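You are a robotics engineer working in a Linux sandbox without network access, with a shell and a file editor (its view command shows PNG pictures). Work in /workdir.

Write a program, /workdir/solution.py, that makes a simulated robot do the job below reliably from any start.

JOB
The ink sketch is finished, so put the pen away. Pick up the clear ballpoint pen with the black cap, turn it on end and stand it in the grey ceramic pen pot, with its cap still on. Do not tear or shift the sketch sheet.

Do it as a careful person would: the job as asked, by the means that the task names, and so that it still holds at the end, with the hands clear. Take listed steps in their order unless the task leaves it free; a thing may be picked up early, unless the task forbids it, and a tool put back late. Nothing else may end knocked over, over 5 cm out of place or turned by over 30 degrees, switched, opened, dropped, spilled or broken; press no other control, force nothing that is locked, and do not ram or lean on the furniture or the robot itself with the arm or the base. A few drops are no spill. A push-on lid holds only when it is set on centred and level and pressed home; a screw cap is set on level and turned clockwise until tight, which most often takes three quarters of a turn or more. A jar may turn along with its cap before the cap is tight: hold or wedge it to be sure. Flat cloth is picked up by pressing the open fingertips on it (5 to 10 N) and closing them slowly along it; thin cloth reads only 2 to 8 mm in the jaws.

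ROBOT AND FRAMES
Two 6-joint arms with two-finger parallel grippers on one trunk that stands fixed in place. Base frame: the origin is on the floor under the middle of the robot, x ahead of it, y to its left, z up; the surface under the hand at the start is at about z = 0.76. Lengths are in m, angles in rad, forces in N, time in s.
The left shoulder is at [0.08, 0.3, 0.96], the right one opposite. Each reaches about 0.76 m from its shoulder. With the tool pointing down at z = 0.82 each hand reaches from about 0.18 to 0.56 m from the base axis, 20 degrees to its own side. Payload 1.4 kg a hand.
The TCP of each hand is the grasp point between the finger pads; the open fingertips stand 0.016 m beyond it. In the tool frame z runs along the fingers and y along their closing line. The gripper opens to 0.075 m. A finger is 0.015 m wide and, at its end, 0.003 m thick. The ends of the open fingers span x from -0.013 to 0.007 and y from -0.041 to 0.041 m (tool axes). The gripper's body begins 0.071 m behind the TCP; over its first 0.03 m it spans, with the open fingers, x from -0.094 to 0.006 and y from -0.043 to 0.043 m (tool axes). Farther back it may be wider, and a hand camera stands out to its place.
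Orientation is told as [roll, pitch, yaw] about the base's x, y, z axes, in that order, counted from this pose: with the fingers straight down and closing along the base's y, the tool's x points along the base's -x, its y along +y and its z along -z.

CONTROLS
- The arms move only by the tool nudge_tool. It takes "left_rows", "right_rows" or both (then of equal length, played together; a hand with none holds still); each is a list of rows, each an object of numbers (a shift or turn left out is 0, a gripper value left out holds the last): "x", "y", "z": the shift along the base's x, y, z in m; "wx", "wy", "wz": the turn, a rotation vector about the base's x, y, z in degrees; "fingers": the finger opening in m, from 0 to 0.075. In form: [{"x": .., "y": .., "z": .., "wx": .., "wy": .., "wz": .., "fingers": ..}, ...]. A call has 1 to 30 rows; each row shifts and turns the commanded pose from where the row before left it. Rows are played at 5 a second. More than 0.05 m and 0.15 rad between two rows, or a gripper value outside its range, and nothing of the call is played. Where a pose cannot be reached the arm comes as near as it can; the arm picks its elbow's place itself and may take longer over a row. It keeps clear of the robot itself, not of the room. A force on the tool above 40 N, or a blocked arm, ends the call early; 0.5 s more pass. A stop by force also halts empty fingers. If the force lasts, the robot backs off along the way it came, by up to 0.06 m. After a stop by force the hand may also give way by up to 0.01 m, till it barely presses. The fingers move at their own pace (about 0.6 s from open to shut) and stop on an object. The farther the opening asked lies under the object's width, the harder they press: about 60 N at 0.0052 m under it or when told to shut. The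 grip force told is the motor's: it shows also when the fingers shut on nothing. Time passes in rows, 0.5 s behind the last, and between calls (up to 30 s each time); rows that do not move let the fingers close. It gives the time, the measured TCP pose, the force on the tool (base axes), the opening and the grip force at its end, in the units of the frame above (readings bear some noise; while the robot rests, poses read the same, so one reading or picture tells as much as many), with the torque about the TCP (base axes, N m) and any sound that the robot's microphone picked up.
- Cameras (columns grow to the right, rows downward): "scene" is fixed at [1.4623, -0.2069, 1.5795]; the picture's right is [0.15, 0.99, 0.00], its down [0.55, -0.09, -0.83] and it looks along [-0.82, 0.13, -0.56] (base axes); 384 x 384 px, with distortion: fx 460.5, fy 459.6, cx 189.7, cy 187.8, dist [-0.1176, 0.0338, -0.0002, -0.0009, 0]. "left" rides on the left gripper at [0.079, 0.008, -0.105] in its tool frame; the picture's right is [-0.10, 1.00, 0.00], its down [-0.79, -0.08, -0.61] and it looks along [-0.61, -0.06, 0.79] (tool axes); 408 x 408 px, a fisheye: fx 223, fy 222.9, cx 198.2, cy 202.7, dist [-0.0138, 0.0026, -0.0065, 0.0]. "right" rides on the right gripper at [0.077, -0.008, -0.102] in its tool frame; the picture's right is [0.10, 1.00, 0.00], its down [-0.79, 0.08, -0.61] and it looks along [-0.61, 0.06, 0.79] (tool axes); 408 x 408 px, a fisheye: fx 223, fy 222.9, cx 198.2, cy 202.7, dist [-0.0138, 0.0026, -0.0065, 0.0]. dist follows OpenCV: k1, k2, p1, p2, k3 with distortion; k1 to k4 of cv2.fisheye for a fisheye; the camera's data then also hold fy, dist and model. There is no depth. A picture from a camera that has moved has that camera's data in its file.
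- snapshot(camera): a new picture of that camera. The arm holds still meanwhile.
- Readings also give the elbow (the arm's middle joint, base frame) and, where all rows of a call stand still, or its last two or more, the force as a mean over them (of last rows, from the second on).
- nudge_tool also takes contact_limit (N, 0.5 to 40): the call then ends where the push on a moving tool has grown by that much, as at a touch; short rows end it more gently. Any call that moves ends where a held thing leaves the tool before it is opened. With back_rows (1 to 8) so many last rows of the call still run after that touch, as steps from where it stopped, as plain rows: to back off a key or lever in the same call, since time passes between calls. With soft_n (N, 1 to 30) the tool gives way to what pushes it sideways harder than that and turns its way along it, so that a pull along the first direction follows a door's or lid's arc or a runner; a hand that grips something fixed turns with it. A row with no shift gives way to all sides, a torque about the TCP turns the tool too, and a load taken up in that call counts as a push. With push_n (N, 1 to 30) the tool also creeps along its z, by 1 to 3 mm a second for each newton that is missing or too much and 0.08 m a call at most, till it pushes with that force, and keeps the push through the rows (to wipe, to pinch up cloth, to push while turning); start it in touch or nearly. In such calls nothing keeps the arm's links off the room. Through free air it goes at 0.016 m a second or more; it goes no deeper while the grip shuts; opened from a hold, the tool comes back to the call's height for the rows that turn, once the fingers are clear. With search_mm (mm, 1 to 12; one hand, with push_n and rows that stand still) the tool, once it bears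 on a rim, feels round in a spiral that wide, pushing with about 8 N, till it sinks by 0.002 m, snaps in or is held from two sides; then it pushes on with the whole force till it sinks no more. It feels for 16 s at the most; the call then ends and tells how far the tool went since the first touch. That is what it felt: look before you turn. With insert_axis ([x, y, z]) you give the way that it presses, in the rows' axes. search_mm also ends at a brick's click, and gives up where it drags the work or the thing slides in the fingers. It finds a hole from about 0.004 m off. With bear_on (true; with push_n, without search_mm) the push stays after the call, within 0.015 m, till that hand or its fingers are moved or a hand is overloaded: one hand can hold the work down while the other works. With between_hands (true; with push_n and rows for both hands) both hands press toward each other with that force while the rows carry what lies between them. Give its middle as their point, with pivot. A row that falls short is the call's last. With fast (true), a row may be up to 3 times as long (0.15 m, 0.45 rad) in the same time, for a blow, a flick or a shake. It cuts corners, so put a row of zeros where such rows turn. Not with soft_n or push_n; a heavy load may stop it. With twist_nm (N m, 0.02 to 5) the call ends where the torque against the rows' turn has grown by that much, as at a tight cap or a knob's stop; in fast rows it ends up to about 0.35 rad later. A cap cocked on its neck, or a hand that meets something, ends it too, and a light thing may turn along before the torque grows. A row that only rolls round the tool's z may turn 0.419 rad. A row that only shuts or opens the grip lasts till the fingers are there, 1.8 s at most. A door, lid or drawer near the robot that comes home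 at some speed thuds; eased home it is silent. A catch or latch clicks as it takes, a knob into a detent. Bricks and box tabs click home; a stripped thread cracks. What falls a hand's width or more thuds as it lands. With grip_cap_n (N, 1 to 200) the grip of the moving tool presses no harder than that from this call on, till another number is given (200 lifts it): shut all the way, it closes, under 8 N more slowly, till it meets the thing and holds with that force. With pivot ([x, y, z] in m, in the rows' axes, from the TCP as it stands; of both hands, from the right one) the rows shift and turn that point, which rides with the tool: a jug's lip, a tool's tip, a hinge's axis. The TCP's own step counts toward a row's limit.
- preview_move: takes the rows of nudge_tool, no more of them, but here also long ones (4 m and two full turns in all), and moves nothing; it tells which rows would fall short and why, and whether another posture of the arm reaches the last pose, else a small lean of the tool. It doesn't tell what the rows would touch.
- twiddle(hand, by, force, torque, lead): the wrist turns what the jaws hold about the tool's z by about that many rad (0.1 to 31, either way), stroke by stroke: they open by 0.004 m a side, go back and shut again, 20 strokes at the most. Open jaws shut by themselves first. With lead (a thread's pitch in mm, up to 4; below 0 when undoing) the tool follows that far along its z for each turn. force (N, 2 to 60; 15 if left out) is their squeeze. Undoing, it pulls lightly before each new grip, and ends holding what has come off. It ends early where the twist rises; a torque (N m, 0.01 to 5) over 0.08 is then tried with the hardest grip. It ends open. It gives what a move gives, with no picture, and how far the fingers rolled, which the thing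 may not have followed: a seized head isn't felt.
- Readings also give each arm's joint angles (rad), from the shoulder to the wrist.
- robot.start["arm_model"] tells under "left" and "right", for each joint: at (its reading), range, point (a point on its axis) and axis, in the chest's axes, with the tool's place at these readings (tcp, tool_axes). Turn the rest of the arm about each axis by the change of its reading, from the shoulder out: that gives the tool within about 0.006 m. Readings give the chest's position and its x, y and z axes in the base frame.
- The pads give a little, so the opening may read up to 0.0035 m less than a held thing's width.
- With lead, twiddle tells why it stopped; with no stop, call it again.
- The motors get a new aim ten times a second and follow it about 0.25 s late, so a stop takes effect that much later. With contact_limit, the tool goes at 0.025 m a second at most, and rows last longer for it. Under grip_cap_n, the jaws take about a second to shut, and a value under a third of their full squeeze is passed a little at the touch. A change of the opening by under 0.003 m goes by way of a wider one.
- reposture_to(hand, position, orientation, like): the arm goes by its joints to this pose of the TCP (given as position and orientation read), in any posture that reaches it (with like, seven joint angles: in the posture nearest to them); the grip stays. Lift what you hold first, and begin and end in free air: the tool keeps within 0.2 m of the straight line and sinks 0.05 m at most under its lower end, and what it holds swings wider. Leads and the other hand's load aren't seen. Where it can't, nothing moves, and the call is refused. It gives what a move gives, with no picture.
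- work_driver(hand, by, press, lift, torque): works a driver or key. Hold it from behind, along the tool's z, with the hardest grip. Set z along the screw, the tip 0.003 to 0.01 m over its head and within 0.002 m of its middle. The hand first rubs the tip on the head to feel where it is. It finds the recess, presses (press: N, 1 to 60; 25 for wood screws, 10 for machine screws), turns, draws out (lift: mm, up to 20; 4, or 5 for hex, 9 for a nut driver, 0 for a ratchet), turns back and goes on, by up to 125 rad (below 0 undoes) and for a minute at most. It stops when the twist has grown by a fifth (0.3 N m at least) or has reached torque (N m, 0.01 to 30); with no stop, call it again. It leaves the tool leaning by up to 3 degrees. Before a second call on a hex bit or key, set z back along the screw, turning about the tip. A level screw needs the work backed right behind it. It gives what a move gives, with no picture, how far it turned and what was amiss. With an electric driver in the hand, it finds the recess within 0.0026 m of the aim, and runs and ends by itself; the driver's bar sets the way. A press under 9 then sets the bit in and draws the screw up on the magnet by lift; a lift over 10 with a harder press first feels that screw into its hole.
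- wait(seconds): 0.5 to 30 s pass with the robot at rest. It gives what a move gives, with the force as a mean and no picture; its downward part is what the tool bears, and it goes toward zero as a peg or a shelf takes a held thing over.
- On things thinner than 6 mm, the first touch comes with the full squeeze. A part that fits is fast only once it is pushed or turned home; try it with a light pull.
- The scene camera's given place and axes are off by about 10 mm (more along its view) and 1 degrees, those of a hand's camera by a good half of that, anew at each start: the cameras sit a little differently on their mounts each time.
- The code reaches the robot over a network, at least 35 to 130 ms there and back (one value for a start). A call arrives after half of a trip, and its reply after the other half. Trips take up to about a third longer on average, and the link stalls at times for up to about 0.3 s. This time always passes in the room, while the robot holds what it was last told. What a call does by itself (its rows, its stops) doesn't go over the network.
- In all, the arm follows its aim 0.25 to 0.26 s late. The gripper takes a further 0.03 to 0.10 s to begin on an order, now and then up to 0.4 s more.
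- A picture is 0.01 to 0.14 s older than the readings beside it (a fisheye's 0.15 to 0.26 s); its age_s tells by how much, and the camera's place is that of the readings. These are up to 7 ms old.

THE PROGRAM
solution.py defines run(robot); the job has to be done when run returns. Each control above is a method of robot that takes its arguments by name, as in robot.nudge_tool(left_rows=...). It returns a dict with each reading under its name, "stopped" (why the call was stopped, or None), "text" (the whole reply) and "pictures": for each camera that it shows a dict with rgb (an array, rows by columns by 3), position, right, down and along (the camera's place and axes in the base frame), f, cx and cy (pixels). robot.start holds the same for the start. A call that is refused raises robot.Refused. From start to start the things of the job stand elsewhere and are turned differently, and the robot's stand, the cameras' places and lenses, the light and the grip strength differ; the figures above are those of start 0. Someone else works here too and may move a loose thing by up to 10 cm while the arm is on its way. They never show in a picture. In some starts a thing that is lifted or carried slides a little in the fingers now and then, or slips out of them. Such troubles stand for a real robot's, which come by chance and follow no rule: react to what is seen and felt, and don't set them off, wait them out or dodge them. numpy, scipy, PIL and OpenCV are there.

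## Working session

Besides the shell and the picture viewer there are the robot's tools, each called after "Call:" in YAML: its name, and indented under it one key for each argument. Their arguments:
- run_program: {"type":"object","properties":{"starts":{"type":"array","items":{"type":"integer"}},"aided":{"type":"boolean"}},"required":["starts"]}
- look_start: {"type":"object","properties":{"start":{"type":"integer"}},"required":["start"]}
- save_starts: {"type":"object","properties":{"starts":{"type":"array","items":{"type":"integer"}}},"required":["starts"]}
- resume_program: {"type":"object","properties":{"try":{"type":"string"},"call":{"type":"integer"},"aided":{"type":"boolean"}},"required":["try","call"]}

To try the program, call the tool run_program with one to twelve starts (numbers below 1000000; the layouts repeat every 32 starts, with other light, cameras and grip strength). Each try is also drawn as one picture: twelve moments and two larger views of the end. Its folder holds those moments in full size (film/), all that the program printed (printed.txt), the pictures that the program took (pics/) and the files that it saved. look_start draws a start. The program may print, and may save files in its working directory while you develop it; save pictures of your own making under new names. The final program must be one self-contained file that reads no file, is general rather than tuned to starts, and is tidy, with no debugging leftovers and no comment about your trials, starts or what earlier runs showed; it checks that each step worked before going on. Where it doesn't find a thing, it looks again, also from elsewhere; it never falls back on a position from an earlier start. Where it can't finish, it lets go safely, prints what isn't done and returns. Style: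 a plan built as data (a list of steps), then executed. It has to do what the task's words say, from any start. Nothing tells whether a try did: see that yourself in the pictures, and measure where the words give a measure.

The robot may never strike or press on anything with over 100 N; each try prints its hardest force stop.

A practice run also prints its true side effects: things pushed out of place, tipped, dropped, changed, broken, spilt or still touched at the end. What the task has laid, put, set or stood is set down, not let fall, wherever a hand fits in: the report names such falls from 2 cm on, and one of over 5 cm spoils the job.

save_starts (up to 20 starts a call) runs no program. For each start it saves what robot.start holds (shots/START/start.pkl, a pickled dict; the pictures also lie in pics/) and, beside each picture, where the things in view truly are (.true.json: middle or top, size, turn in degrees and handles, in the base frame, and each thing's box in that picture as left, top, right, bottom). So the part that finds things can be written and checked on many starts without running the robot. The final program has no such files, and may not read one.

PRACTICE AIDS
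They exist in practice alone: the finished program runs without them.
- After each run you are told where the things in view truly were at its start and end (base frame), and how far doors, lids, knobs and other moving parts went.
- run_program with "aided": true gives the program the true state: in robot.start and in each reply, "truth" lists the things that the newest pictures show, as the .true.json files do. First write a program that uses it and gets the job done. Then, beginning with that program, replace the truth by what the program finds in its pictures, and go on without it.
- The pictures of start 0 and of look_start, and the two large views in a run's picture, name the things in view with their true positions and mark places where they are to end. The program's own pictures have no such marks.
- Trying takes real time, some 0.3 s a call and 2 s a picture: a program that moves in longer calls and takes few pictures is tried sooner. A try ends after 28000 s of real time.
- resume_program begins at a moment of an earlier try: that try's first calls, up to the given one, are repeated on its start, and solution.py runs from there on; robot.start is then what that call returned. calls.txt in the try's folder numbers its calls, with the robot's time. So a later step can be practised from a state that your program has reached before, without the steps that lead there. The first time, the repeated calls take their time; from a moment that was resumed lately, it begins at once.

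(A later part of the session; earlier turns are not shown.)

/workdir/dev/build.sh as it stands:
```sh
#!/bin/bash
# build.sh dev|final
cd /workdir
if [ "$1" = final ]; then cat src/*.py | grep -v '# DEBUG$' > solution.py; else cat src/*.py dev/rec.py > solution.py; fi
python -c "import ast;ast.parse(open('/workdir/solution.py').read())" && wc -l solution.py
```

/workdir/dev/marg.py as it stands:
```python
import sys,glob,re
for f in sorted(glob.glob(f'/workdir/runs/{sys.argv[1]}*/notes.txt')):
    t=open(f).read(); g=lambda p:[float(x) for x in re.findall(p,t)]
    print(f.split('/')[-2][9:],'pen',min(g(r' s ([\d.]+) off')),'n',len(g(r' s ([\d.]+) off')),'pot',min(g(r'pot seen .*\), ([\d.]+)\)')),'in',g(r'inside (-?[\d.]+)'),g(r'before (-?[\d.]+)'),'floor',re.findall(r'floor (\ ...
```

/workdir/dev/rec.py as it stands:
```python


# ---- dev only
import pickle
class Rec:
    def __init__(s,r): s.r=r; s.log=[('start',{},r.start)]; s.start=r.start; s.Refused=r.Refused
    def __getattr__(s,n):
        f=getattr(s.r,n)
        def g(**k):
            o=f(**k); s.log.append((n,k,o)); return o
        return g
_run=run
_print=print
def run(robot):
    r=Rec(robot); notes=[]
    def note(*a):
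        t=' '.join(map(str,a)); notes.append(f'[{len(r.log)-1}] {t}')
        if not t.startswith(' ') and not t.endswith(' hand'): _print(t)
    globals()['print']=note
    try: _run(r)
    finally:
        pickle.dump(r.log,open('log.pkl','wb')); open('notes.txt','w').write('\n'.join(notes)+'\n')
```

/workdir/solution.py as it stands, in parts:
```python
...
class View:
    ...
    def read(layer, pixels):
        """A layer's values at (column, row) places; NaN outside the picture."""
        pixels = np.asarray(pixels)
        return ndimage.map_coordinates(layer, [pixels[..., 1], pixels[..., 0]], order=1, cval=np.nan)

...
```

Call:
run_program:
  starts: [738796,742029,745262,748495,751728,754961,758194,761427,764660,767893,771126,774359]

```text
start 738796: the program ran to its end; ended at 211 s after 156 calls; force stops 0; side effects: none; picture: runs/034_start738796/film.png
truly, at the start (base frame, m): ballpoint pen middle [0.462, 0.141, 0.765], turned -51.0 degrees; pen pot middle [0.51, -0.233, 0.805], turned 53.0 degrees; model stand middle [0.469, 0.639, 0.43], turned 0.0 degrees; curtain ring middle [0.435, 0.435, 0.839], slid to 0.0 (shut 0.0, open -0.226); curtain ring middle [0.355, 0.435, 0.839], slid to 0.0 (shut 0.0, open -0.15); pen cap middle [0.434, 0.207, 0.766], turned -50.0 degrees; block magnet middle [0.41, 0.19, 0.763], turned 3.0 degrees; curtain ring middle [0.295, 0.435, 0.839], slid to -0.0 (shut 0.0, open -0.094); curtain ring middle [0.518, 0.435, 0.839], slid to 0.0 (shut 0.0, open -0.305); block magnet middle [0.414, -0.137, 0.763], turned 24.0 degrees; curtain ring middle [0.253, 0.435, 0.839], slid to -0.0 (shut 0.0, open -0.056); wing nut middle [0.283, -0.12, 0.816], turned 0.0 degrees; washer middle [0.283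, -0.12, 0.804], turned 0.0 degrees; washer middle [0.283, -0.12, 0.802], turned 0.0 degrees; hex lock nut middle [0.283, -0.12, 0.797], turned 0.0 degrees; curtain ring middle [0.21, 0.435, 0.839], slid to -0.0 (shut 0.0, open -0.017)
truly, at the end (base frame, m): ballpoint pen middle [0.499, -0.233, 0.826], turned -149.0 degrees; pen pot middle [0.51, -0.233, 0.805], turned 53.0 degrees; model stand middle [0.469, 0.639, 0.43], turned 0.0 degrees; curtain ring middle [0.295, 0.435, 0.839], slid to -0.0 (shut 0.0, open -0.094); curtain ring middle [0.355, 0.435, 0.839], slid to 0.0 (shut 0.0, open -0.15); pen cap middle [0.461, -0.235, 0.886], turned -149.0 degrees; curtain ring middle [0.253, 0.435, 0.839], slid to -0.0 (shut 0.0, open -0.056); curtain ring middle [0.21, 0.435, 0.839], slid to -0.0 (shut 0.0, open -0.017); curtain ring middle [0.435, 0.435, 0.839], slid to 0.0 (shut 0.0, open -0.226); curtain ring middle [0.518, 0.435, 0.839], slid to 0.0 (shut 0.0, open -0.305); wing nut middle [0.283, -0.12, 0.816], turned 0.0 degrees; washer middle [0.283, -0.12, 0.802], turned 0.0 degrees; hex lock nut middle [0.283, -0.12, 0.797], turned 0.0 degrees; block magnet middle [0.414, -0.137, 0.763], turned 24.0 degrees; curtain ring middle [0.596, 0.435, 0.839], slid to 0.0 (shut 0.0, open -0.379); block magnet middle [0.408, 0.031, 0.763], turned 76.0 degrees
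truly, parts that move: curtain ring slides from 0 (shut) to -226 (open) mm: 0 at the start, 0 to 0 on the way, 0 at the end; curtain ring slides from 0 (shut) to -150 (open) mm: 0 at the start, 0 to 0 on the way, 0 at the end; curtain ring slides from 0 (shut) to -94 (open) mm: -0 at the start, -0 to -0 on the way, -0 at the end; curtain ring slides from 0 (shut) to -305 (open) mm: 0 at the start, 0 to 0 on the way, 0 at the end; curtain ring slides from 0 (shut) to -56 (open) mm: -0 at the start, -0 to -0 on the way, -0 at the end; curtain ring slides from 0 (shut) to -17 (open) mm: -0 at the start, -0 to -0 on the way, -0 at the end; curtain ring slides from 0 (shut) to -379 (open) mm: 0 at the start, 0 to 0 on the way, 0 at the end; model turntable turns from 0 (shut) to 90 (open) degrees: 0 at the start, 0 to 0 on the way, 0 at the end
the pen stands in the pot

start 742029: the program ran to its end; ended at 225 s after 167 calls; force stops 0; side effects: none; picture: runs/034_start742029/film.png
truly, at the start (base frame, m): ballpoint pen middle [0.512, 0.141, 0.765], turned -51.0 degrees; pen pot middle [0.473, -0.343, 0.805], turned -21.0 degrees; model stand middle [0.519, 0.639, 0.43], turned 0.0 degrees; curtain ring middle [0.405, 0.435, 0.839], slid to 0.0 (shut 0.0, open -0.15); curtain ring middle [0.345, 0.435, 0.839], slid to -0.0 (shut 0.0, open -0.094); curtain ring middle [0.485, 0.435, 0.839], slid to 0.0 (shut 0.0, open -0.226); curtain ring middle [0.303, 0.435, 0.839], slid to -0.0 (shut 0.0, open -0.056); pen cap middle [0.484, 0.207, 0.766], turned -50.0 degrees; block magnet middle [0.46, 0.19, 0.763], turned 3.0 degrees; curtain ring middle [0.26, 0.435, 0.839], slid to -0.0 (shut 0.0, open -0.017); wing nut middle [0.333, -0.12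, 0.816], turned 0.0 degrees; washer middle [0.333, -0.12, 0.804], turned 0.0 degrees; washer middle [0.333, -0.12, 0.802], turned 0.0 degrees; hex lock nut middle [0.333, -0.12, 0.797], turned 0.0 degrees; block magnet middle [0.464, -0.137, 0.763], turned 24.0 degrees; curtain ring middle [0.568, 0.435, 0.839], slid to 0.0 (shut 0.0, open -0.305)
truly, at the end (base frame, m): ballpoint pen middle [0.455, -0.33, 0.835], turned 172.0 degrees; pen pot middle [0.473, -0.343, 0.805], turned -21.0 degrees; model stand middle [0.519, 0.639, 0.43], turned 0.0 degrees; pen cap middle [0.441, -0.319, 0.904], turned 172.0 degrees; curtain ring middle [0.405, 0.435, 0.839], slid to 0.0 (shut 0.0, open -0.15); curtain ring middle [0.485, 0.435, 0.839], slid to 0.0 (shut 0.0, open -0.226); wing nut middle [0.333, -0.12, 0.816], turned 0.0 degrees; washer middle [0.333, -0.12, 0.804], turned 0.0 degrees; washer middle [0.333, -0.12, 0.802], turned 0.0 degrees; hex lock nut middle [0.333, -0.12, 0.797], turned 0.0 degrees; block magnet middle [0.464, -0.137, 0.763], turned 24.0 degrees; pebble middle [0.495, 0.665, 0.917], turned 40.0 degrees; model turntable middle [0.45, 0.699, 0.901], turned to 0.0 degrees (shut 0.0, open 90.0); block magnet middle [0.458, 0.031, 0.763], turned 76.0 degrees
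truly, parts that move: curtain ring slides from 0 (shut) to -150 (open) mm: 0 at the start, 0 to 0 on the way, 0 at the end; curtain ring slides from 0 (shut) to -94 (open) mm: -0 at the start, -0 to -0 on the way, -0 at the end; curtain ring slides from 0 (shut) to -226 (open) mm: 0 at the start, 0 to 0 on the way, 0 at the end; curtain ring slides from 0 (shut) to -56 (open) mm: -0 at the start, -0 to -0 on the way, -0 at the end; curtain ring slides from 0 (shut) to -17 (open) mm: -0 at the start, -0 to -0 on the way, -0 at the end; curtain ring slides from 0 (shut) to -305 (open) mm: 0 at the start, 0 to 0 on the way, 0 at the end; curtain ring slides from 0 (shut) to -379 (open) mm: 0 at the start, 0 to 0 on the way, 0 at the end; curtain ring slides from 0 (shut) to -439 (open) mm: 0 at the start, 0 to 0 on the way, 0 at the end
the pen stands in the pot

start 745262: the program ran to its end; ended at 216 s after 152 calls; force stops 0; side effects: none; picture: runs/034_start745262/film.png
truly, at the start (base frame, m): ballpoint pen middle [0.562, 0.091, 0.765], turned -51.0 degrees; pen pot middle [0.492, -0.267, 0.805], turned 98.0 degrees; model stand middle [0.569, 0.589, 0.43], turned 0.0 degrees; curtain ring middle [0.395, 0.385, 0.839], slid to -0.0 (shut 0.0, open -0.094); curtain ring middle [0.353, 0.385, 0.839], slid to -0.0 (shut 0.0, open -0.056); curtain ring middle [0.455, 0.385, 0.839], slid to 0.0 (shut 0.0, open -0.15); curtain ring middle [0.31, 0.385, 0.839], slid to -0.0 (shut 0.0, open -0.017); wing nut middle [0.383, -0.17, 0.816], turned 0.0 degrees; washer middle [0.383, -0.17, 0.804], turned 0.0 degrees; washer middle [0.383, -0.17, 0.802], turned 0.0 degrees; hex lock nut middle [0.383, -0.17, 0.797], turned 0.0 degrees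; curtain ring middle [0.535, 0.385, 0.839], slid to 0.0 (shut 0.0, open -0.226); block magnet middle [0.514, -0.187, 0.763], turned 24.0 degrees; pen cap middle [0.534, 0.157, 0.766], turned -50.0 degrees; block magnet middle [0.51, 0.14, 0.763], turned 3.0 degrees; curtain ring middle [0.618, 0.385, 0.839], slid to 0.0 (shut 0.0, open -0.305)
truly, at the end (base frame, m): ballpoint pen middle [0.481, -0.269, 0.826], turned 49.0 degrees; pen pot middle [0.492, -0.267, 0.805], turned 98.0 degrees; model stand middle [0.569, 0.589, 0.43], turned 0.0 degrees; curtain ring middle [0.31, 0.385, 0.839], slid to -0.0 (shut 0.0, open -0.017); curtain ring middle [0.353, 0.385, 0.839], slid to -0.0 (shut 0.0, open -0.056); pen cap middle [0.443, -0.264, 0.887], turned 49.0 degrees; curtain ring middle [0.395, 0.385, 0.839], slid to -0.0 (shut 0.0, open -0.094); curtain ring middle [0.455, 0.385, 0.839], slid to 0.0 (shut 0.0, open -0.15); wing nut middle [0.383, -0.17, 0.816], turned 0.0 degrees; hex lock nut middle [0.383, -0.17, 0.797], turned 0.0 degrees; curtain ring middle [0.535, 0.385, 0.839], slid to 0.0 (shut 0.0, open -0.226); block magnet middle [0.51, 0.139, 0.763], turned 3.0 degrees; pebble middle [0.545, 0.615, 0.917], turned 40.0 degrees; model turntable middle [0.5, 0.649, 0.901], turned to 0.0 degrees (shut 0.0, open 90.0); plaster cube middle [0.47, 0.685, 0.937], turned 25.0 degrees; block magnet middle [0.508, -0.019, 0.763], turned 76.0 degrees
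truly, parts that move: curtain ring slides from 0 (shut) to -94 (open) mm: -0 at the start, -0 to -0 on the way, -0 at the end; curtain ring slides from 0 (shut) to -56 (open) mm: -0 at the start, -0 to -0 on the way, -0 at the end; curtain ring slides from 0 (shut) to -150 (open) mm: 0 at the start, 0 to 0 on the way, 0 at the end; curtain ring slides from 0 (shut) to -17 (open) mm: -0 at the start, -0 to -0 on the way, -0 at the end; curtain ring slides from 0 (shut) to -226 (open) mm: 0 at the start, 0 to 0 on the way, 0 at the end; curtain ring slides from 0 (shut) to -305 (open) mm: 0 at the start, 0 to 0 on the way, 0 at the end; curtain ring slides from 0 (shut) to -379 (open) mm: 0 at the start, 0 to 0 on the way, 0 at the end; model turntable turns from 0 (shut) to 90 (open) degrees: 0 at the start, 0 to 0 on the way, 0 at the end
the pen stands in the pot

start 748495: the program ran to its end; ended at 215 s after 154 calls; force stops 0; side effects: none; picture: runs/034_start748495/film.png
truly, at the start (base frame, m): ballpoint pen middle [0.512, 0.141, 0.765], turned -51.0 degrees; pen pot middle [0.497, -0.264, 0.805], turned 12.0 degrees; model stand middle [0.519, 0.639, 0.43], turned 0.0 degrees; curtain ring middle [0.405, 0.435, 0.839], slid to 0.0 (shut 0.0, open -0.15); curtain ring middle [0.345, 0.435, 0.839], slid to -0.0 (shut 0.0, open -0.094); curtain ring middle [0.485, 0.435, 0.839], slid to 0.0 (shut 0.0, open -0.226); pen cap middle [0.484, 0.207, 0.766], turned -50.0 degrees; curtain ring middle [0.303, 0.435, 0.839], slid to -0.0 (shut 0.0, open -0.056); block magnet middle [0.46, 0.19, 0.763], turned 3.0 degrees; curtain ring middle [0.26, 0.435, 0.839], slid to -0.0 (shut 0.0, open -0.017); wing nut middle [0.333, -0.12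, 0.816], turned 0.0 degrees; washer middle [0.333, -0.12, 0.804], turned 0.0 degrees; washer middle [0.333, -0.12, 0.802], turned 0.0 degrees; hex lock nut middle [0.333, -0.12, 0.797], turned 0.0 degrees; block magnet middle [0.464, -0.137, 0.763], turned 24.0 degrees; curtain ring middle [0.568, 0.435, 0.839], slid to 0.0 (shut 0.0, open -0.305)
truly, at the end (base frame, m): ballpoint pen middle [0.505, -0.272, 0.826], turned 97.0 degrees; pen pot middle [0.497, -0.264, 0.805], turned 12.0 degrees; model stand middle [0.519, 0.639, 0.43], turned 0.0 degrees; curtain ring middle [0.303, 0.435, 0.839], slid to -0.0 (shut 0.0, open -0.056); curtain ring middle [0.345, 0.435, 0.839], slid to -0.0 (shut 0.0, open -0.094); curtain ring middle [0.26, 0.435, 0.839], slid to -0.0 (shut 0.0, open -0.017); curtain ring middle [0.405, 0.435, 0.839], slid to 0.0 (shut 0.0, open -0.15); pen cap middle [0.52, -0.306, 0.887], turned 97.0 degrees; curtain ring middle [0.485, 0.435, 0.839], slid to 0.0 (shut 0.0, open -0.226); wing nut middle [0.333, -0.12, 0.816], turned 0.0 degrees; washer middle [0.333, -0.12, 0.804], turned 0.0 degrees; washer middle [0.333, -0.12, 0.802], turned 0.0 degrees; hex lock nut middle [0.333, -0.12, 0.797], turned 0.0 degrees; block magnet middle [0.464, -0.137, 0.763], turned 24.0 degrees; pebble middle [0.495, 0.665, 0.917], turned 40.0 degrees; model turntable middle [0.45, 0.699, 0.901], turned to 0.0 degrees (shut 0.0, open 90.0)
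truly, parts that move: curtain ring slides from 0 (shut) to -150 (open) mm: 0 at the start, 0 to 0 on the way, 0 at the end; curtain ring slides from 0 (shut) to -94 (open) mm: -0 at the start, -0 to -0 on the way, -0 at the end; curtain ring slides from 0 (shut) to -226 (open) mm: 0 at the start, 0 to 0 on the way, 0 at the end; curtain ring slides from 0 (shut) to -56 (open) mm: -0 at the start, -0 to -0 on the way, -0 at the end; curtain ring slides from 0 (shut) to -17 (open) mm: -0 at the start, -0 to -0 on the way, -0 at the end; curtain ring slides from 0 (shut) to -305 (open) mm: 0 at the start, 0 to 0 on the way, 0 at the end; model turntable turns from 0 (shut) to 90 (open) degrees: 0 at the start, 0 to 0 on the way, 0 at the end; curtain ring slides from 0 (shut) to -379 (open) mm: 0 at the start, 0 to 0 on the way, 0 at the end
the pen stands in the pot

start 751728: the program ran to its end; ended at 208 s after 154 calls; force stops 0; side effects: none; picture: runs/034_start751728/film.png
truly, at the start (base frame, m): ballpoint pen middle [0.462, 0.141, 0.765], turned -51.0 degrees; pen pot middle [0.574, -0.237, 0.805], turned -110.0 degrees; model stand middle [0.469, 0.639, 0.43], turned 0.0 degrees; curtain ring middle [0.435, 0.435, 0.839], slid to 0.0 (shut 0.0, open -0.226); curtain ring middle [0.355, 0.435, 0.839], slid to 0.0 (shut 0.0, open -0.15); pen cap middle [0.434, 0.207, 0.766], turned -50.0 degrees; block magnet middle [0.41, 0.19, 0.763], turned 3.0 degrees; curtain ring middle [0.295, 0.435, 0.839], slid to -0.0 (shut 0.0, open -0.094); curtain ring middle [0.253, 0.435, 0.839], slid to -0.0 (shut 0.0, open -0.056); block magnet middle [0.414, -0.137, 0.763], turned 24.0 degrees; wing nut middle [0.283, -0.12, 0.816], turned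 0.0 degrees; washer middle [0.283, -0.12, 0.804], turned 0.0 degrees; washer middle [0.283, -0.12, 0.802], turned 0.0 degrees; hex lock nut middle [0.283, -0.12, 0.797], turned 0.0 degrees; curtain ring middle [0.596, 0.435, 0.839], slid to 0.0 (shut 0.0, open -0.379); block magnet middle [0.407, 0.031, 0.763], turned 76.0 degrees
truly, at the end (base frame, m): ballpoint pen middle [0.564, -0.237, 0.826], turned 77.0 degrees; pen pot middle [0.574, -0.237, 0.805], turned -110.0 degrees; model stand middle [0.469, 0.639, 0.43], turned 0.0 degrees; curtain ring middle [0.435, 0.435, 0.839], slid to 0.0 (shut 0.0, open -0.226); pen cap middle [0.525, -0.236, 0.886], turned 77.0 degrees; curtain ring middle [0.518, 0.435, 0.839], slid to 0.0 (shut 0.0, open -0.305); wing nut middle [0.283, -0.12, 0.816], turned 0.0 degrees; washer middle [0.283, -0.12, 0.804], turned 0.0 degrees; block magnet middle [0.41, 0.189, 0.763], turned 3.0 degrees; washer middle [0.283, -0.12, 0.802], turned 0.0 degrees; block magnet middle [0.414, -0.137, 0.763], turned 24.0 degrees; pebble middle [0.445, 0.665, 0.917], turned 40.0 degrees; model turntable middle [0.4, 0.699, 0.901], turned to 0.0 degrees (shut 0.0, open 90.0); block magnet middle [0.408, 0.031, 0.763], turned 76.0 degrees; plaster wedge middle [0.664, 0.552, 0.897], turned 15.0 degrees; plaster cube middle [0.37, 0.735, 0.937], turned 25.0 degrees
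truly, parts that move: curtain ring slides from 0 (shut) to -226 (open) mm: 0 at the start, 0 to 0 on the way, 0 at the end; curtain ring slides from 0 (shut) to -150 (open) mm: 0 at the start, 0 to 0 on the way, 0 at the end; curtain ring slides from 0 (shut) to -94 (open) mm: -0 at the start, -0 to -0 on the way, -0 at the end; curtain ring slides from 0 (shut) to -56 (open) mm: -0 at the start, -0 to -0 on the way, -0 at the end; curtain ring slides from 0 (shut) to -379 (open) mm: 0 at the start, 0 to 0 on the way, 0 at the end; curtain ring slides from 0 (shut) to -305 (open) mm: 0 at the start, 0 to 0 on the way, 0 at the end; model turntable turns from 0 (shut) to 90 (open) degrees: 0 at the start, 0 to 0 on the way, 0 at the end; curtain ring slides from 0 (shut) to -439 (open) mm: 0 at the start, 0 to 0 on the way, 0 at the end
the pen stands in the pot

start 754961: the program ran to its end; ended at 223 s after 159 calls; force stops 0; side effects: none; picture: runs/034_start754961/film.png
truly, at the start (base frame, m): ballpoint pen middle [0.512, 0.141, 0.765], turned -51.0 degrees; pen pot middle [0.512, -0.227, 0.805], turned -136.0 degrees; model stand middle [0.519, 0.639, 0.43], turned 0.0 degrees; curtain ring middle [0.405, 0.435, 0.839], slid to 0.0 (shut 0.0, open -0.15); curtain ring middle [0.345, 0.435, 0.839], slid to -0.0 (shut 0.0, open -0.094); curtain ring middle [0.485, 0.435, 0.839], slid to 0.0 (shut 0.0, open -0.226); curtain ring middle [0.303, 0.435, 0.839], slid to -0.0 (shut 0.0, open -0.056); pen cap middle [0.484, 0.207, 0.766], turned -50.0 degrees; block magnet middle [0.46, 0.19, 0.763], turned 3.0 degrees; curtain ring middle [0.26, 0.435, 0.839], slid to -0.0 (shut 0.0, open -0.017); wing nut middle [0.333, -0.12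, 0.816], turned 0.0 degrees; washer middle [0.333, -0.12, 0.804], turned 0.0 degrees; washer middle [0.333, -0.12, 0.802], turned 0.0 degrees; hex lock nut middle [0.333, -0.12, 0.797], turned 0.0 degrees; block magnet middle [0.464, -0.137, 0.763], turned 24.0 degrees; curtain ring middle [0.568, 0.435, 0.839], slid to 0.0 (shut 0.0, open -0.305)
truly, at the end (base frame, m): ballpoint pen middle [0.513, -0.217, 0.826], turned 34.0 degrees; pen pot middle [0.512, -0.227, 0.805], turned -136.0 degrees; model stand middle [0.519, 0.639, 0.43], turned 0.0 degrees; curtain ring middle [0.303, 0.435, 0.839], slid to -0.0 (shut 0.0, open -0.056); curtain ring middle [0.345, 0.435, 0.839], slid to -0.0 (shut 0.0, open -0.094); curtain ring middle [0.26, 0.435, 0.839], slid to -0.0 (shut 0.0, open -0.017); curtain ring middle [0.405, 0.435, 0.839], slid to 0.0 (shut 0.0, open -0.15); curtain ring middle [0.485, 0.435, 0.839], slid to 0.0 (shut 0.0, open -0.226); pen cap middle [0.523, -0.179, 0.886], turned 34.0 degrees; wing nut middle [0.333, -0.12, 0.816], turned 0.0 degrees; block magnet middle [0.46, 0.19, 0.763], turned 3.0 degrees; model turntable middle [0.45, 0.699, 0.901], turned to 0.0 degrees (shut 0.0, open 90.0); block magnet middle [0.458, 0.031, 0.763], turned 76.0 degrees
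truly, parts that move: curtain ring slides from 0 (shut) to -150 (open) mm: 0 at the start, 0 to 0 on the way, 0 at the end; curtain ring slides from 0 (shut) to -94 (open) mm: -0 at the start, -0 to -0 on the way, -0 at the end; curtain ring slides from 0 (shut) to -226 (open) mm: 0 at the start, 0 to 0 on the way, 0 at the end; curtain ring slides from 0 (shut) to -56 (open) mm: -0 at the start, -0 to -0 on the way, -0 at the end; curtain ring slides from 0 (shut) to -17 (open) mm: -0 at the start, -0 to -0 on the way, -0 at the end; curtain ring slides from 0 (shut) to -305 (open) mm: 0 at the start, 0 to 0 on the way, 0 at the end; model turntable turns from 0 (shut) to 90 (open) degrees: 0 at the start, 0 to 0 on the way, 0 at the end; curtain ring slides from 0 (shut) to -379 (open) mm: 0 at the start, 0 to 0 on the way, 0 at the end
the pen stands in the pot

start 758194: the program ran to its end; ended at 218 s after 153 calls; force stops 0; side effects: none; picture: runs/034_start758194/film.png
truly, at the start (base frame, m): ballpoint pen middle [0.512, 0.091, 0.765], turned -51.0 degrees; pen pot middle [0.45, -0.277, 0.805], turned -88.0 degrees; model stand middle [0.519, 0.589, 0.43], turned 0.0 degrees; curtain ring middle [0.405, 0.385, 0.839], slid to 0.0 (shut 0.0, open -0.15); curtain ring middle [0.345, 0.385, 0.839], slid to -0.0 (shut 0.0, open -0.094); curtain ring middle [0.303, 0.385, 0.839], slid to -0.0 (shut 0.0, open -0.056); wing nut middle [0.333, -0.17, 0.816], turned 0.0 degrees; curtain ring middle [0.26, 0.385, 0.839], slid to -0.0 (shut 0.0, open -0.017); washer middle [0.333, -0.17, 0.804], turned 0.0 degrees; washer middle [0.333, -0.17, 0.802], turned 0.0 degrees; hex lock nut middle [0.333, -0.17, 0.797], turned 0.0 degrees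; block magnet middle [0.464, -0.187, 0.763], turned 24.0 degrees; curtain ring middle [0.568, 0.385, 0.839], slid to 0.0 (shut 0.0, open -0.305); pen cap middle [0.484, 0.157, 0.766], turned -50.0 degrees; block magnet middle [0.46, 0.14, 0.763], turned 3.0 degrees; curtain ring middle [0.646, 0.385, 0.839], slid to 0.0 (shut 0.0, open -0.379)
truly, at the end (base frame, m): ballpoint pen middle [0.44, -0.279, 0.826], turned 174.0 degrees; pen pot middle [0.45, -0.277, 0.805], turned -88.0 degrees; model stand middle [0.519, 0.589, 0.43], turned 0.0 degrees; pen cap middle [0.402, -0.284, 0.887], turned 174.0 degrees; curtain ring middle [0.303, 0.385, 0.839], slid to -0.0 (shut 0.0, open -0.056); curtain ring middle [0.345, 0.385, 0.839], slid to -0.0 (shut 0.0, open -0.094); curtain ring middle [0.26, 0.385, 0.839], slid to -0.0 (shut 0.0, open -0.017); curtain ring middle [0.405, 0.385, 0.839], slid to 0.0 (shut 0.0, open -0.15); curtain ring middle [0.485, 0.385, 0.839], slid to 0.0 (shut 0.0, open -0.226); wing nut middle [0.333, -0.17, 0.816], turned 0.0 degrees; pebble middle [0.495, 0.615, 0.917], turned 40.0 degrees; model turntable middle [0.45, 0.649, 0.901], turned to 0.0 degrees (shut 0.0, open 90.0); block magnet middle [0.458, -0.019, 0.763], turned 76.0 degrees; plaster wedge middle [0.714, 0.502, 0.897], turned 15.0 degrees; bud vase middle [0.66, 0.59, 0.935], turned 0.0 degrees
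truly, parts that move: curtain ring slides from 0 (shut) to -150 (open) mm: 0 at the start, 0 to 0 on the way, 0 at the end; curtain ring slides from 0 (shut) to -94 (open) mm: -0 at the start, -0 to -0 on the way, -0 at the end; curtain ring slides from 0 (shut) to -56 (open) mm: -0 at the start, -0 to -0 on the way, -0 at the end; curtain ring slides from 0 (shut) to -17 (open) mm: -0 at the start, -0 to -0 on the way, -0 at the end; curtain ring slides from 0 (shut) to -305 (open) mm: 0 at the start, 0 to 0 on the way, 0 at the end; curtain ring slides from 0 (shut) to -379 (open) mm: 0 at the start, 0 to 0 on the way, 0 at the end; model turntable turns from 0 (shut) to 90 (open) degrees: 0 at the start, 0 to 0 on the way, 0 at the end; curtain ring slides from 0 (shut) to -226 (open) mm: 0 at the start, 0 to 0 on the way, 0 at the end
the pen stands in the pot

start 761427: the program ran to its end; ended at 223 s after 162 calls; force stops 0; side effects: none; picture: runs/034_start761427/film.png
truly, at the start (base frame, m): ballpoint pen middle [0.462, 0.141, 0.765], turned -51.0 degrees; pen pot middle [0.567, -0.259, 0.805], turned -17.0 degrees; model stand middle [0.469, 0.639, 0.43], turned 0.0 degrees; curtain ring middle [0.355, 0.435, 0.839], slid to 0.0 (shut 0.0, open -0.15); curtain ring middle [0.435, 0.435, 0.839], slid to 0.0 (shut 0.0, open -0.226); pen cap middle [0.434, 0.207, 0.766], turned -50.0 degrees; block magnet middle [0.41, 0.19, 0.763], turned 3.0 degrees; curtain ring middle [0.295, 0.435, 0.839], slid to -0.0 (shut 0.0, open -0.094); curtain ring middle [0.518, 0.435, 0.839], slid to 0.0 (shut 0.0, open -0.305); curtain ring middle [0.253, 0.435, 0.839], slid to -0.0 (shut 0.0, open -0.056); block magnet middle [0.414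, -0.137, 0.763], turned 24.0 degrees; wing nut middle [0.283, -0.12, 0.816], turned 0.0 degrees; washer middle [0.283, -0.12, 0.804], turned 0.0 degrees; washer middle [0.283, -0.12, 0.802], turned 0.0 degrees; hex lock nut middle [0.283, -0.12, 0.797], turned 0.0 degrees; curtain ring middle [0.596, 0.435, 0.839], slid to 0.0 (shut 0.0, open -0.379)
truly, at the end (base frame, m): ballpoint pen middle [0.556, -0.261, 0.826], turned 120.0 degrees; pen pot middle [0.567, -0.259, 0.805], turned -17.0 degrees; model stand middle [0.469, 0.639, 0.43], turned 0.0 degrees; curtain ring middle [0.435, 0.435, 0.839], slid to 0.0 (shut 0.0, open -0.226); pen cap middle [0.518, -0.256, 0.887], turned 120.0 degrees; curtain ring middle [0.518, 0.435, 0.839], slid to 0.0 (shut 0.0, open -0.305); wing nut middle [0.283, -0.12, 0.816], turned 0.0 degrees; block magnet middle [0.41, 0.19, 0.763], turned 3.0 degrees; block magnet middle [0.414, -0.137, 0.763], turned 24.0 degrees; pebble middle [0.445, 0.665, 0.917], turned 40.0 degrees; model turntable middle [0.4, 0.699, 0.901], turned to 0.0 degrees (shut 0.0, open 90.0); block magnet middle [0.408, 0.031, 0.763], turned 76.0 degrees; plaster cube middle [0.37, 0.735, 0.937], turned 25.0 degrees; plaster wedge middle [0.664, 0.552, 0.897], turned 15.0 degrees; push pin middle [0.645, 0.197, 0.773], turned 0.0 degrees; bud vase middle [0.61, 0.64, 0.935], turned 0.0 degrees
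truly, parts that move: curtain ring slides from 0 (shut) to -150 (open) mm: 0 at the start, 0 to 0 on the way, 0 at the end; curtain ring slides from 0 (shut) to -226 (open) mm: 0 at the start, 0 to 0 on the way, 0 at the end; curtain ring slides from 0 (shut) to -94 (open) mm: -0 at the start, -0 to -0 on the way, -0 at the end; curtain ring slides from 0 (shut) to -305 (open) mm: 0 at the start, 0 to 0 on the way, 0 at the end; curtain ring slides from 0 (shut) to -56 (open) mm: -0 at the start, -0 to -0 on the way, -0 at the end; curtain ring slides from 0 (shut) to -379 (open) mm: 0 at the start, 0 to 0 on the way, 0 at the end; model turntable turns from 0 (shut) to 90 (open) degrees: 0 at the start, 0 to 0 on the way, 0 at the end; curtain ring slides from 0 (shut) to -439 (open) mm: 0 at the start, 0 to 0 on the way, 0 at the end
the pen stands in the pot

start 764660: the program ran to its end; ended at 215 s after 162 calls; force stops 0; side effects: none; picture: runs/034_start764660/film.png
truly, at the start (base frame, m): ballpoint pen middle [0.263, 0.391, 0.765], turned -6.0 degrees; pen pot middle [0.544, 0.025, 0.805], turned -20.0 degrees; model stand middle [-0.085, 0.748, 0.43], turned 45.0 degrees; sketch sheet middle [0.389, 0.354, 0.76], its own corners [[0.432, 0.149, 0.76], [0.601, 0.318, 0.76], [0.354, 0.566, 0.76], [0.177, 0.389, 0.76]], 100% lying open; block magnet middle [0.301, 0.275, 0.763], turned 121.0 degrees; block magnet middle [0.425, 0.16, 0.763], turned 69.0 degrees; wing nut middle [0.32, 0.08, 0.816], turned 45.0 degrees; washer middle [0.32, 0.08, 0.804], turned 45.0 degrees; washer middle [0.32, 0.08, 0.802], turned 45.0 degrees; hex lock nut middle [0.32, 0.08, 0.797], turned 45.0 degrees; pen cap middle [0.196, 0.418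, 0.766], turned -5.0 degrees; push pin middle [0.352, 0.56, 0.773], turned 45.0 degrees; push pin middle [0.574, 0.547, 0.769], turned -65.0 degrees; pin dish middle [0.573, 0.559, 0.767], turned 45.0 degrees; eraser middle [0.675, 0.463, 0.766], turned 115.0 degrees; push pin middle [0.571, 0.57, 0.769], turned 150.0 degrees
truly, at the end (base frame, m): ballpoint pen middle [0.533, 0.025, 0.826], turned -165.0 degrees; pen pot middle [0.544, 0.025, 0.805], turned -20.0 degrees; model stand middle [-0.085, 0.748, 0.43], turned 45.0 degrees; block magnet middle [0.302, 0.275, 0.763], turned 121.0 degrees; sketch sheet middle [0.389, 0.354, 0.76], its own corners [[0.432, 0.149, 0.76], [0.601, 0.318, 0.76], [0.354, 0.566, 0.76], [0.177, 0.389, 0.76]], 100% lying open; wing nut middle [0.32, 0.08, 0.816], turned 45.0 degrees; push pin middle [0.352, 0.56, 0.773], turned 45.0 degrees; hex lock nut middle [0.32, 0.08, 0.797], turned 45.0 degrees; pen cap middle [0.497, 0.035, 0.887], turned -165.0 degrees; desk lamp switch middle [0.444, 0.656, 0.831], turned to -22.0 degrees (shut -22.0, open 22.0); pin dish middle [0.573, 0.559, 0.767], turned 45.0 degrees; desk lamp arm middle [0.451, 0.729, 1.133], turned to 0.0 degrees (shut 0.0, open 120.0)
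truly, parts that move: desk lamp switch turns from -22 (shut) to 22 (open) degrees: -22 at the start, -22 to -22 on the way, -22 at the end; curtain ring slides from 0 (shut) to -226 (open) mm: 0 at the start, 0 to 0 on the way, -0 at the end; curtain ring slides from 0 (shut) to -94 (open) mm: -0 at the start, -0 to -0 on the way, -0 at the end; desk lamp arm turns from 0 (shut) to 120 (open) degrees: 0 at the start, 0 to 0 on the way, 0 at the end; pen drawer slides from 0 (shut) to 300 (open) mm: 0 at the start, 0 to 0 on the way, 0 at the end
the pen stands in the pot

start 767893: the program ran to its end; ended at 203 s after 148 calls; force stops 0; side effects: none; picture: runs/034_start767893/film.png
truly, at the start (base frame, m): ballpoint pen middle [0.562, 0.141, 0.765], turned -51.0 degrees; pen pot middle [0.595, -0.235, 0.805], turned -82.0 degrees; model stand middle [0.569, 0.639, 0.43], turned 0.0 degrees; curtain ring middle [0.395, 0.435, 0.839], slid to -0.0 (shut 0.0, open -0.094); curtain ring middle [0.353, 0.435, 0.839], slid to -0.0 (shut 0.0, open -0.056); curtain ring middle [0.455, 0.435, 0.839], slid to 0.0 (shut 0.0, open -0.15); curtain ring middle [0.31, 0.435, 0.839], slid to -0.0 (shut 0.0, open -0.017); wing nut middle [0.383, -0.12, 0.816], turned 0.0 degrees; washer middle [0.383, -0.12, 0.804], turned 0.0 degrees; washer middle [0.383, -0.12, 0.802], turned 0.0 degrees; block magnet middle [0.51, 0.19, 0.763], turned 3.0 degrees; hex lock nut middle [0.383, -0.12, 0.797], turned 0.0 degrees; pen cap middle [0.534, 0.207, 0.766], turned -50.0 degrees; block magnet middle [0.514, -0.137, 0.763], turned 24.0 degrees; curtain ring middle [0.618, 0.435, 0.839], slid to 0.0 (shut 0.0, open -0.305); block magnet middle [0.507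, 0.031, 0.763], turned 76.0 degrees
truly, at the end (base frame, m): ballpoint pen middle [0.585, -0.238, 0.826], turned -125.0 degrees; pen pot middle [0.595, -0.235, 0.805], turned -82.0 degrees; model stand middle [0.569, 0.639, 0.43], turned 0.0 degrees; curtain ring middle [0.31, 0.435, 0.839], slid to -0.0 (shut 0.0, open -0.017); curtain ring middle [0.353, 0.435, 0.839], slid to -0.0 (shut 0.0, open -0.056); curtain ring middle [0.395, 0.435, 0.839], slid to -0.0 (shut 0.0, open -0.094); curtain ring middle [0.455, 0.435, 0.839], slid to 0.0 (shut 0.0, open -0.15); pen cap middle [0.549, -0.253, 0.886], turned -125.0 degrees; wing nut middle [0.383, -0.12, 0.816], turned 0.0 degrees; curtain ring middle [0.535, 0.435, 0.839], slid to 0.0 (shut 0.0, open -0.226); washer middle [0.383, -0.12, 0.804], turned 0.0 degrees; hex lock nut middle [0.383, -0.12, 0.797], turned 0.0 degrees; block magnet middle [0.514, -0.137, 0.763], turned 24.0 degrees; model turntable middle [0.5, 0.699, 0.901], turned to 0.0 degrees (shut 0.0, open 90.0); block magnet middle [0.508, 0.031, 0.763], turned 76.0 degrees
truly, parts that move: curtain ring slides from 0 (shut) to -94 (open) mm: -0 at the start, -0 to -0 on the way, -0 at the end; curtain ring slides from 0 (shut) to -56 (open) mm: -0 at the start, -0 to -0 on the way, -0 at the end; curtain ring slides from 0 (shut) to -150 (open) mm: 0 at the start, 0 to 0 on the way, 0 at the end; curtain ring slides from 0 (shut) to -17 (open) mm: -0 at the start, -0 to -0 on the way, -0 at the end; curtain ring slides from 0 (shut) to -305 (open) mm: 0 at the start, 0 to 0 on the way, 0 at the end; curtain ring slides from 0 (shut) to -226 (open) mm: 0 at the start, 0 to 0 on the way, 0 at the end; model turntable turns from 0 (shut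) to 90 (open) degrees: 0 at the start, 0 to 0 on the way, 0 at the end; curtain ring slides from 0 (shut) to -379 (open) mm: 0 at the start, 0 to 0 on the way, 0 at the end
the pen stands in the pot

start 771126: the program ran to its end; ended at 215 s after 160 calls; force stops 0; side effects: none; picture: runs/034_start771126/film.png
truly, at the start (base frame, m): ballpoint pen middle [0.512, 0.141, 0.765], turned -51.0 degrees; pen pot middle [0.482, -0.286, 0.805], turned -19.0 degrees; model stand middle [0.519, 0.639, 0.43], turned 0.0 degrees; curtain ring middle [0.405, 0.435, 0.839], slid to 0.0 (shut 0.0, open -0.15); curtain ring middle [0.345, 0.435, 0.839], slid to -0.0 (shut 0.0, open -0.094); curtain ring middle [0.485, 0.435, 0.839], slid to 0.0 (shut 0.0, open -0.226); curtain ring middle [0.303, 0.435, 0.839], slid to -0.0 (shut 0.0, open -0.056); pen cap middle [0.484, 0.207, 0.766], turned -50.0 degrees; block magnet middle [0.46, 0.19, 0.763], turned 3.0 degrees; curtain ring middle [0.26, 0.435, 0.839], slid to -0.0 (shut 0.0, open -0.017); wing nut middle [0.333, -0.12, 0.816], turned 0.0 degrees; washer middle [0.333, -0.12, 0.804], turned 0.0 degrees; washer middle [0.333, -0.12, 0.802], turned 0.0 degrees; hex lock nut middle [0.333, -0.12, 0.797], turned 0.0 degrees; block magnet middle [0.464, -0.137, 0.763], turned 24.0 degrees; curtain ring middle [0.646, 0.435, 0.839], slid to 0.0 (shut 0.0, open -0.379)
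truly, at the end (base frame, m): ballpoint pen middle [0.471, -0.286, 0.826], turned -87.0 degrees; pen pot middle [0.482, -0.286, 0.805], turned -19.0 degrees; model stand middle [0.519, 0.639, 0.43], turned 0.0 degrees; pen cap middle [0.434, -0.294, 0.887], turned -87.0 degrees; curtain ring middle [0.303, 0.435, 0.839], slid to -0.0 (shut 0.0, open -0.056); curtain ring middle [0.345, 0.435, 0.839], slid to -0.0 (shut 0.0, open -0.094); curtain ring middle [0.26, 0.435, 0.839], slid to -0.0 (shut 0.0, open -0.017); curtain ring middle [0.405, 0.435, 0.839], slid to 0.0 (shut 0.0, open -0.15); curtain ring middle [0.485, 0.435, 0.839], slid to 0.0 (shut 0.0, open -0.226); wing nut middle [0.333, -0.12, 0.816], turned 0.0 degrees; block magnet middle [0.46, 0.19, 0.763], turned 3.0 degrees; curtain ring middle [0.568, 0.435, 0.839], slid to 0.0 (shut 0.0, open -0.305); block magnet middle [0.464, -0.137, 0.763], turned 24.0 degrees; block magnet middle [0.458, 0.031, 0.763], turned 76.0 degrees
truly, parts that move: curtain ring slides from 0 (shut) to -150 (open) mm: 0 at the start, 0 to 0 on the way, 0 at the end; curtain ring slides from 0 (shut) to -94 (open) mm: -0 at the start, -0 to -0 on the way, -0 at the end; curtain ring slides from 0 (shut) to -226 (open) mm: 0 at the start, 0 to 0 on the way, 0 at the end; curtain ring slides from 0 (shut) to -56 (open) mm: -0 at the start, -0 to -0 on the way, -0 at the end; curtain ring slides from 0 (shut) to -17 (open) mm: -0 at the start, -0 to -0 on the way, -0 at the end; curtain ring slides from 0 (shut) to -379 (open) mm: 0 at the start, 0 to 0 on the way, 0 at the end; curtain ring slides from 0 (shut) to -305 (open) mm: 0 at the start, 0 to 0 on the way, 0 at the end; model turntable turns from 0 (shut) to 90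 (open) degrees: 0 at the start, 0 to 0 on the way, 0 at the end
the pen stands in the pot

start 774359: the program ran to its end; ended at 214 s after 164 calls; force stops 0; side effects: none; picture: runs/034_start774359/film.png
truly, at the start (base frame, m): ballpoint pen middle [0.562, 0.141, 0.765], turned -51.0 degrees; pen pot middle [0.712, -0.256, 0.805], turned 57.0 degrees; model stand middle [0.569, 0.639, 0.43], turned 0.0 degrees; curtain ring middle [0.395, 0.435, 0.839], slid to -0.0 (shut 0.0, open -0.094); curtain ring middle [0.353, 0.435, 0.839], slid to -0.0 (shut 0.0, open -0.056); curtain ring middle [0.455, 0.435, 0.839], slid to 0.0 (shut 0.0, open -0.15); curtain ring middle [0.31, 0.435, 0.839], slid to -0.0 (shut 0.0, open -0.017); wing nut middle [0.383, -0.12, 0.816], turned 0.0 degrees; washer middle [0.383, -0.12, 0.804], turned 0.0 degrees; washer middle [0.383, -0.12, 0.802], turned 0.0 degrees; hex lock nut middle [0.383, -0.12, 0.797], turned 0.0 degrees; block magnet middle [0.51, 0.19, 0.763], turned 3.0 degrees; pen cap middle [0.534, 0.207, 0.766], turned -50.0 degrees; block magnet middle [0.514, -0.137, 0.763], turned 24.0 degrees; curtain ring middle [0.618, 0.435, 0.839], slid to 0.0 (shut 0.0, open -0.305); block magnet middle [0.507, 0.031, 0.763], turned 76.0 degrees
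truly, at the end (base frame, m): ballpoint pen middle [0.702, -0.254, 0.826], turned 121.0 degrees; pen pot middle [0.712, -0.256, 0.805], turned 57.0 degrees; model stand middle [0.569, 0.639, 0.43], turned 0.0 degrees; curtain ring middle [0.395, 0.435, 0.839], slid to -0.0 (shut 0.0, open -0.094); curtain ring middle [0.455, 0.435, 0.839], slid to 0.0 (shut 0.0, open -0.15); curtain ring middle [0.535, 0.435, 0.839], slid to 0.0 (shut 0.0, open -0.226); wing nut middle [0.383, -0.12, 0.816], turned 0.0 degrees; pen cap middle [0.663, -0.25, 0.887], turned 121.0 degrees; pebble middle [0.545, 0.665, 0.917], turned 40.0 degrees; model turntable middle [0.5, 0.699, 0.901], turned to 0.0 degrees (shut 0.0, open 90.0); block magnet middle [0.508, 0.031, 0.763], turned 76.0 degrees; plaster cube middle [0.47, 0.735, 0.937], turned 25.0 degrees
truly, parts that move: curtain ring slides from 0 (shut) to -94 (open) mm: -0 at the start, -0 to -0 on the way, -0 at the end; curtain ring slides from 0 (shut) to -56 (open) mm: -0 at the start, -0 to -0 on the way, -0 at the end; curtain ring slides from 0 (shut) to -150 (open) mm: 0 at the start, 0 to 0 on the way, 0 at the end; curtain ring slides from 0 (shut) to -17 (open) mm: -0 at the start, -0 to -0 on the way, -0 at the end; curtain ring slides from 0 (shut) to -305 (open) mm: 0 at the start, 0 to 0 on the way, 0 at the end; curtain ring slides from 0 (shut) to -226 (open) mm: 0 at the start, 0 to 0 on the way, 0 at the end; model turntable turns from 0 (shut) to 90 (open) degrees: 0 at the start, 0 to 0 on the way, 0 at the end; curtain ring slides from 0 (shut) to -379 (open) mm: 0 at the start, 0 to 0 on the way, 0 at the end
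the pen stands in the pot
```

```bash
cd /workdir; python dev/marg.py 034 | cut -c1-140; dev/build.sh final; cmp solution.py /tmp/solution_033.py && echo same; python - <<'E'
import ast,re
s=open('/workdir/solution.py').read(); t=ast.parse(s)
names=[n.name for n in ast.walk(t) if isinstance(n,(ast.FunctionDef,ast.ClassDef))]+[x.id for n in t.body if isinstance(n,ast.Assign) for x in n.targets if isinstance(x,ast.Name)]
print('used once:',[n for n in names if len(re.findall(r'\b'+n+r'\b',s))<2])
print('long lines',sum(len(l)>120 for l in s.split('\n')),'truth' in s,'open(' in s,'DEBUG' in s)
print([l.strip() for l in s.split('\n') if 'print(' in l])
E
```

```text
738796 pen 0.99 n 10 pot 0.84 in [0.37] [0.01] floor ['[ 8. -2.  2.]'] stand [('0.96', '1.0')] setbacks 0
742029 pen 0.67 n 12 pot 0.83 in [0.36] [-0.0] floor ['[ 4.  2. -0.]'] stand [('0.9', '1.0')] setbacks 0
745262 pen 0.94 n 10 pot 0.82 in [0.56] [-0.03] floor ['[6. 0. 5.]'] stand [('0.91', '1.0')] setbacks 0
748495 pen 0.98 n 10 pot 0.82 in [0.54] [-0.01] floor ['[11.  0.  5.]'] stand [('0.89', '1.0')] setbacks 0
751728 pen 0.77 n 10 pot 0.7 in [0.38] [-0.01] floor ['[ 0.  2. -2.]'] stand [('0.93', '1.0')] setbacks 0
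754961 pen 1.0 n 10 pot 0.8 in [0.4] [-0.01] floor ['[ 8. -2. -1.]'] stand [('0.92', '1.0')] setbacks 0
758194 pen 0.95 n 10 pot 0.83 in [0.37] [-0.01] floor ['[7. 0. 1.]'] stand [('0.86', '1.0')] setbacks 0
761427 pen 0.93 n 10 pot 0.79 in [0.31] [0.0] floor ['[3. 3. 4.]'] stand [('0.98', '1.0')] setbacks 0
764660 pen 0.85 n 10 pot 0.71 in [0.41] [-0.02] floor ['[-1. -6.  1.]'] stand [('0.89', '1.0')] setbacks 0
767893 pen 0.98 n 10 pot 0.82 in [0.64] [-0.02] floor ['[ 6. -0.  0.]'] stand [('0.97', '1.0')] setbacks 0
771126 pen 0.98 n 10 pot 0.8 in [0.28] [-0.0] floor ['[ 3. -0. -0.]'] stand [('0.88', '1.0')] setbacks 0
774359 pen 0.95 n 10 pot 0.77 in [0.6] [-0.03] floor ['[4. 3. 1.]'] stand [('0.95', '1.0')] setbacks 0
1217 solution.py
same
used once: []
long lines 0 False False False
['print(f"{step.action}: {step.side} hand")', 'print("setback:", setback)', 'print("the pen stands in the pot" + ("; not done: its cap was heard to come loose" if loose else ""))', 'print("not done: the pen does not stand in the pot")']
```

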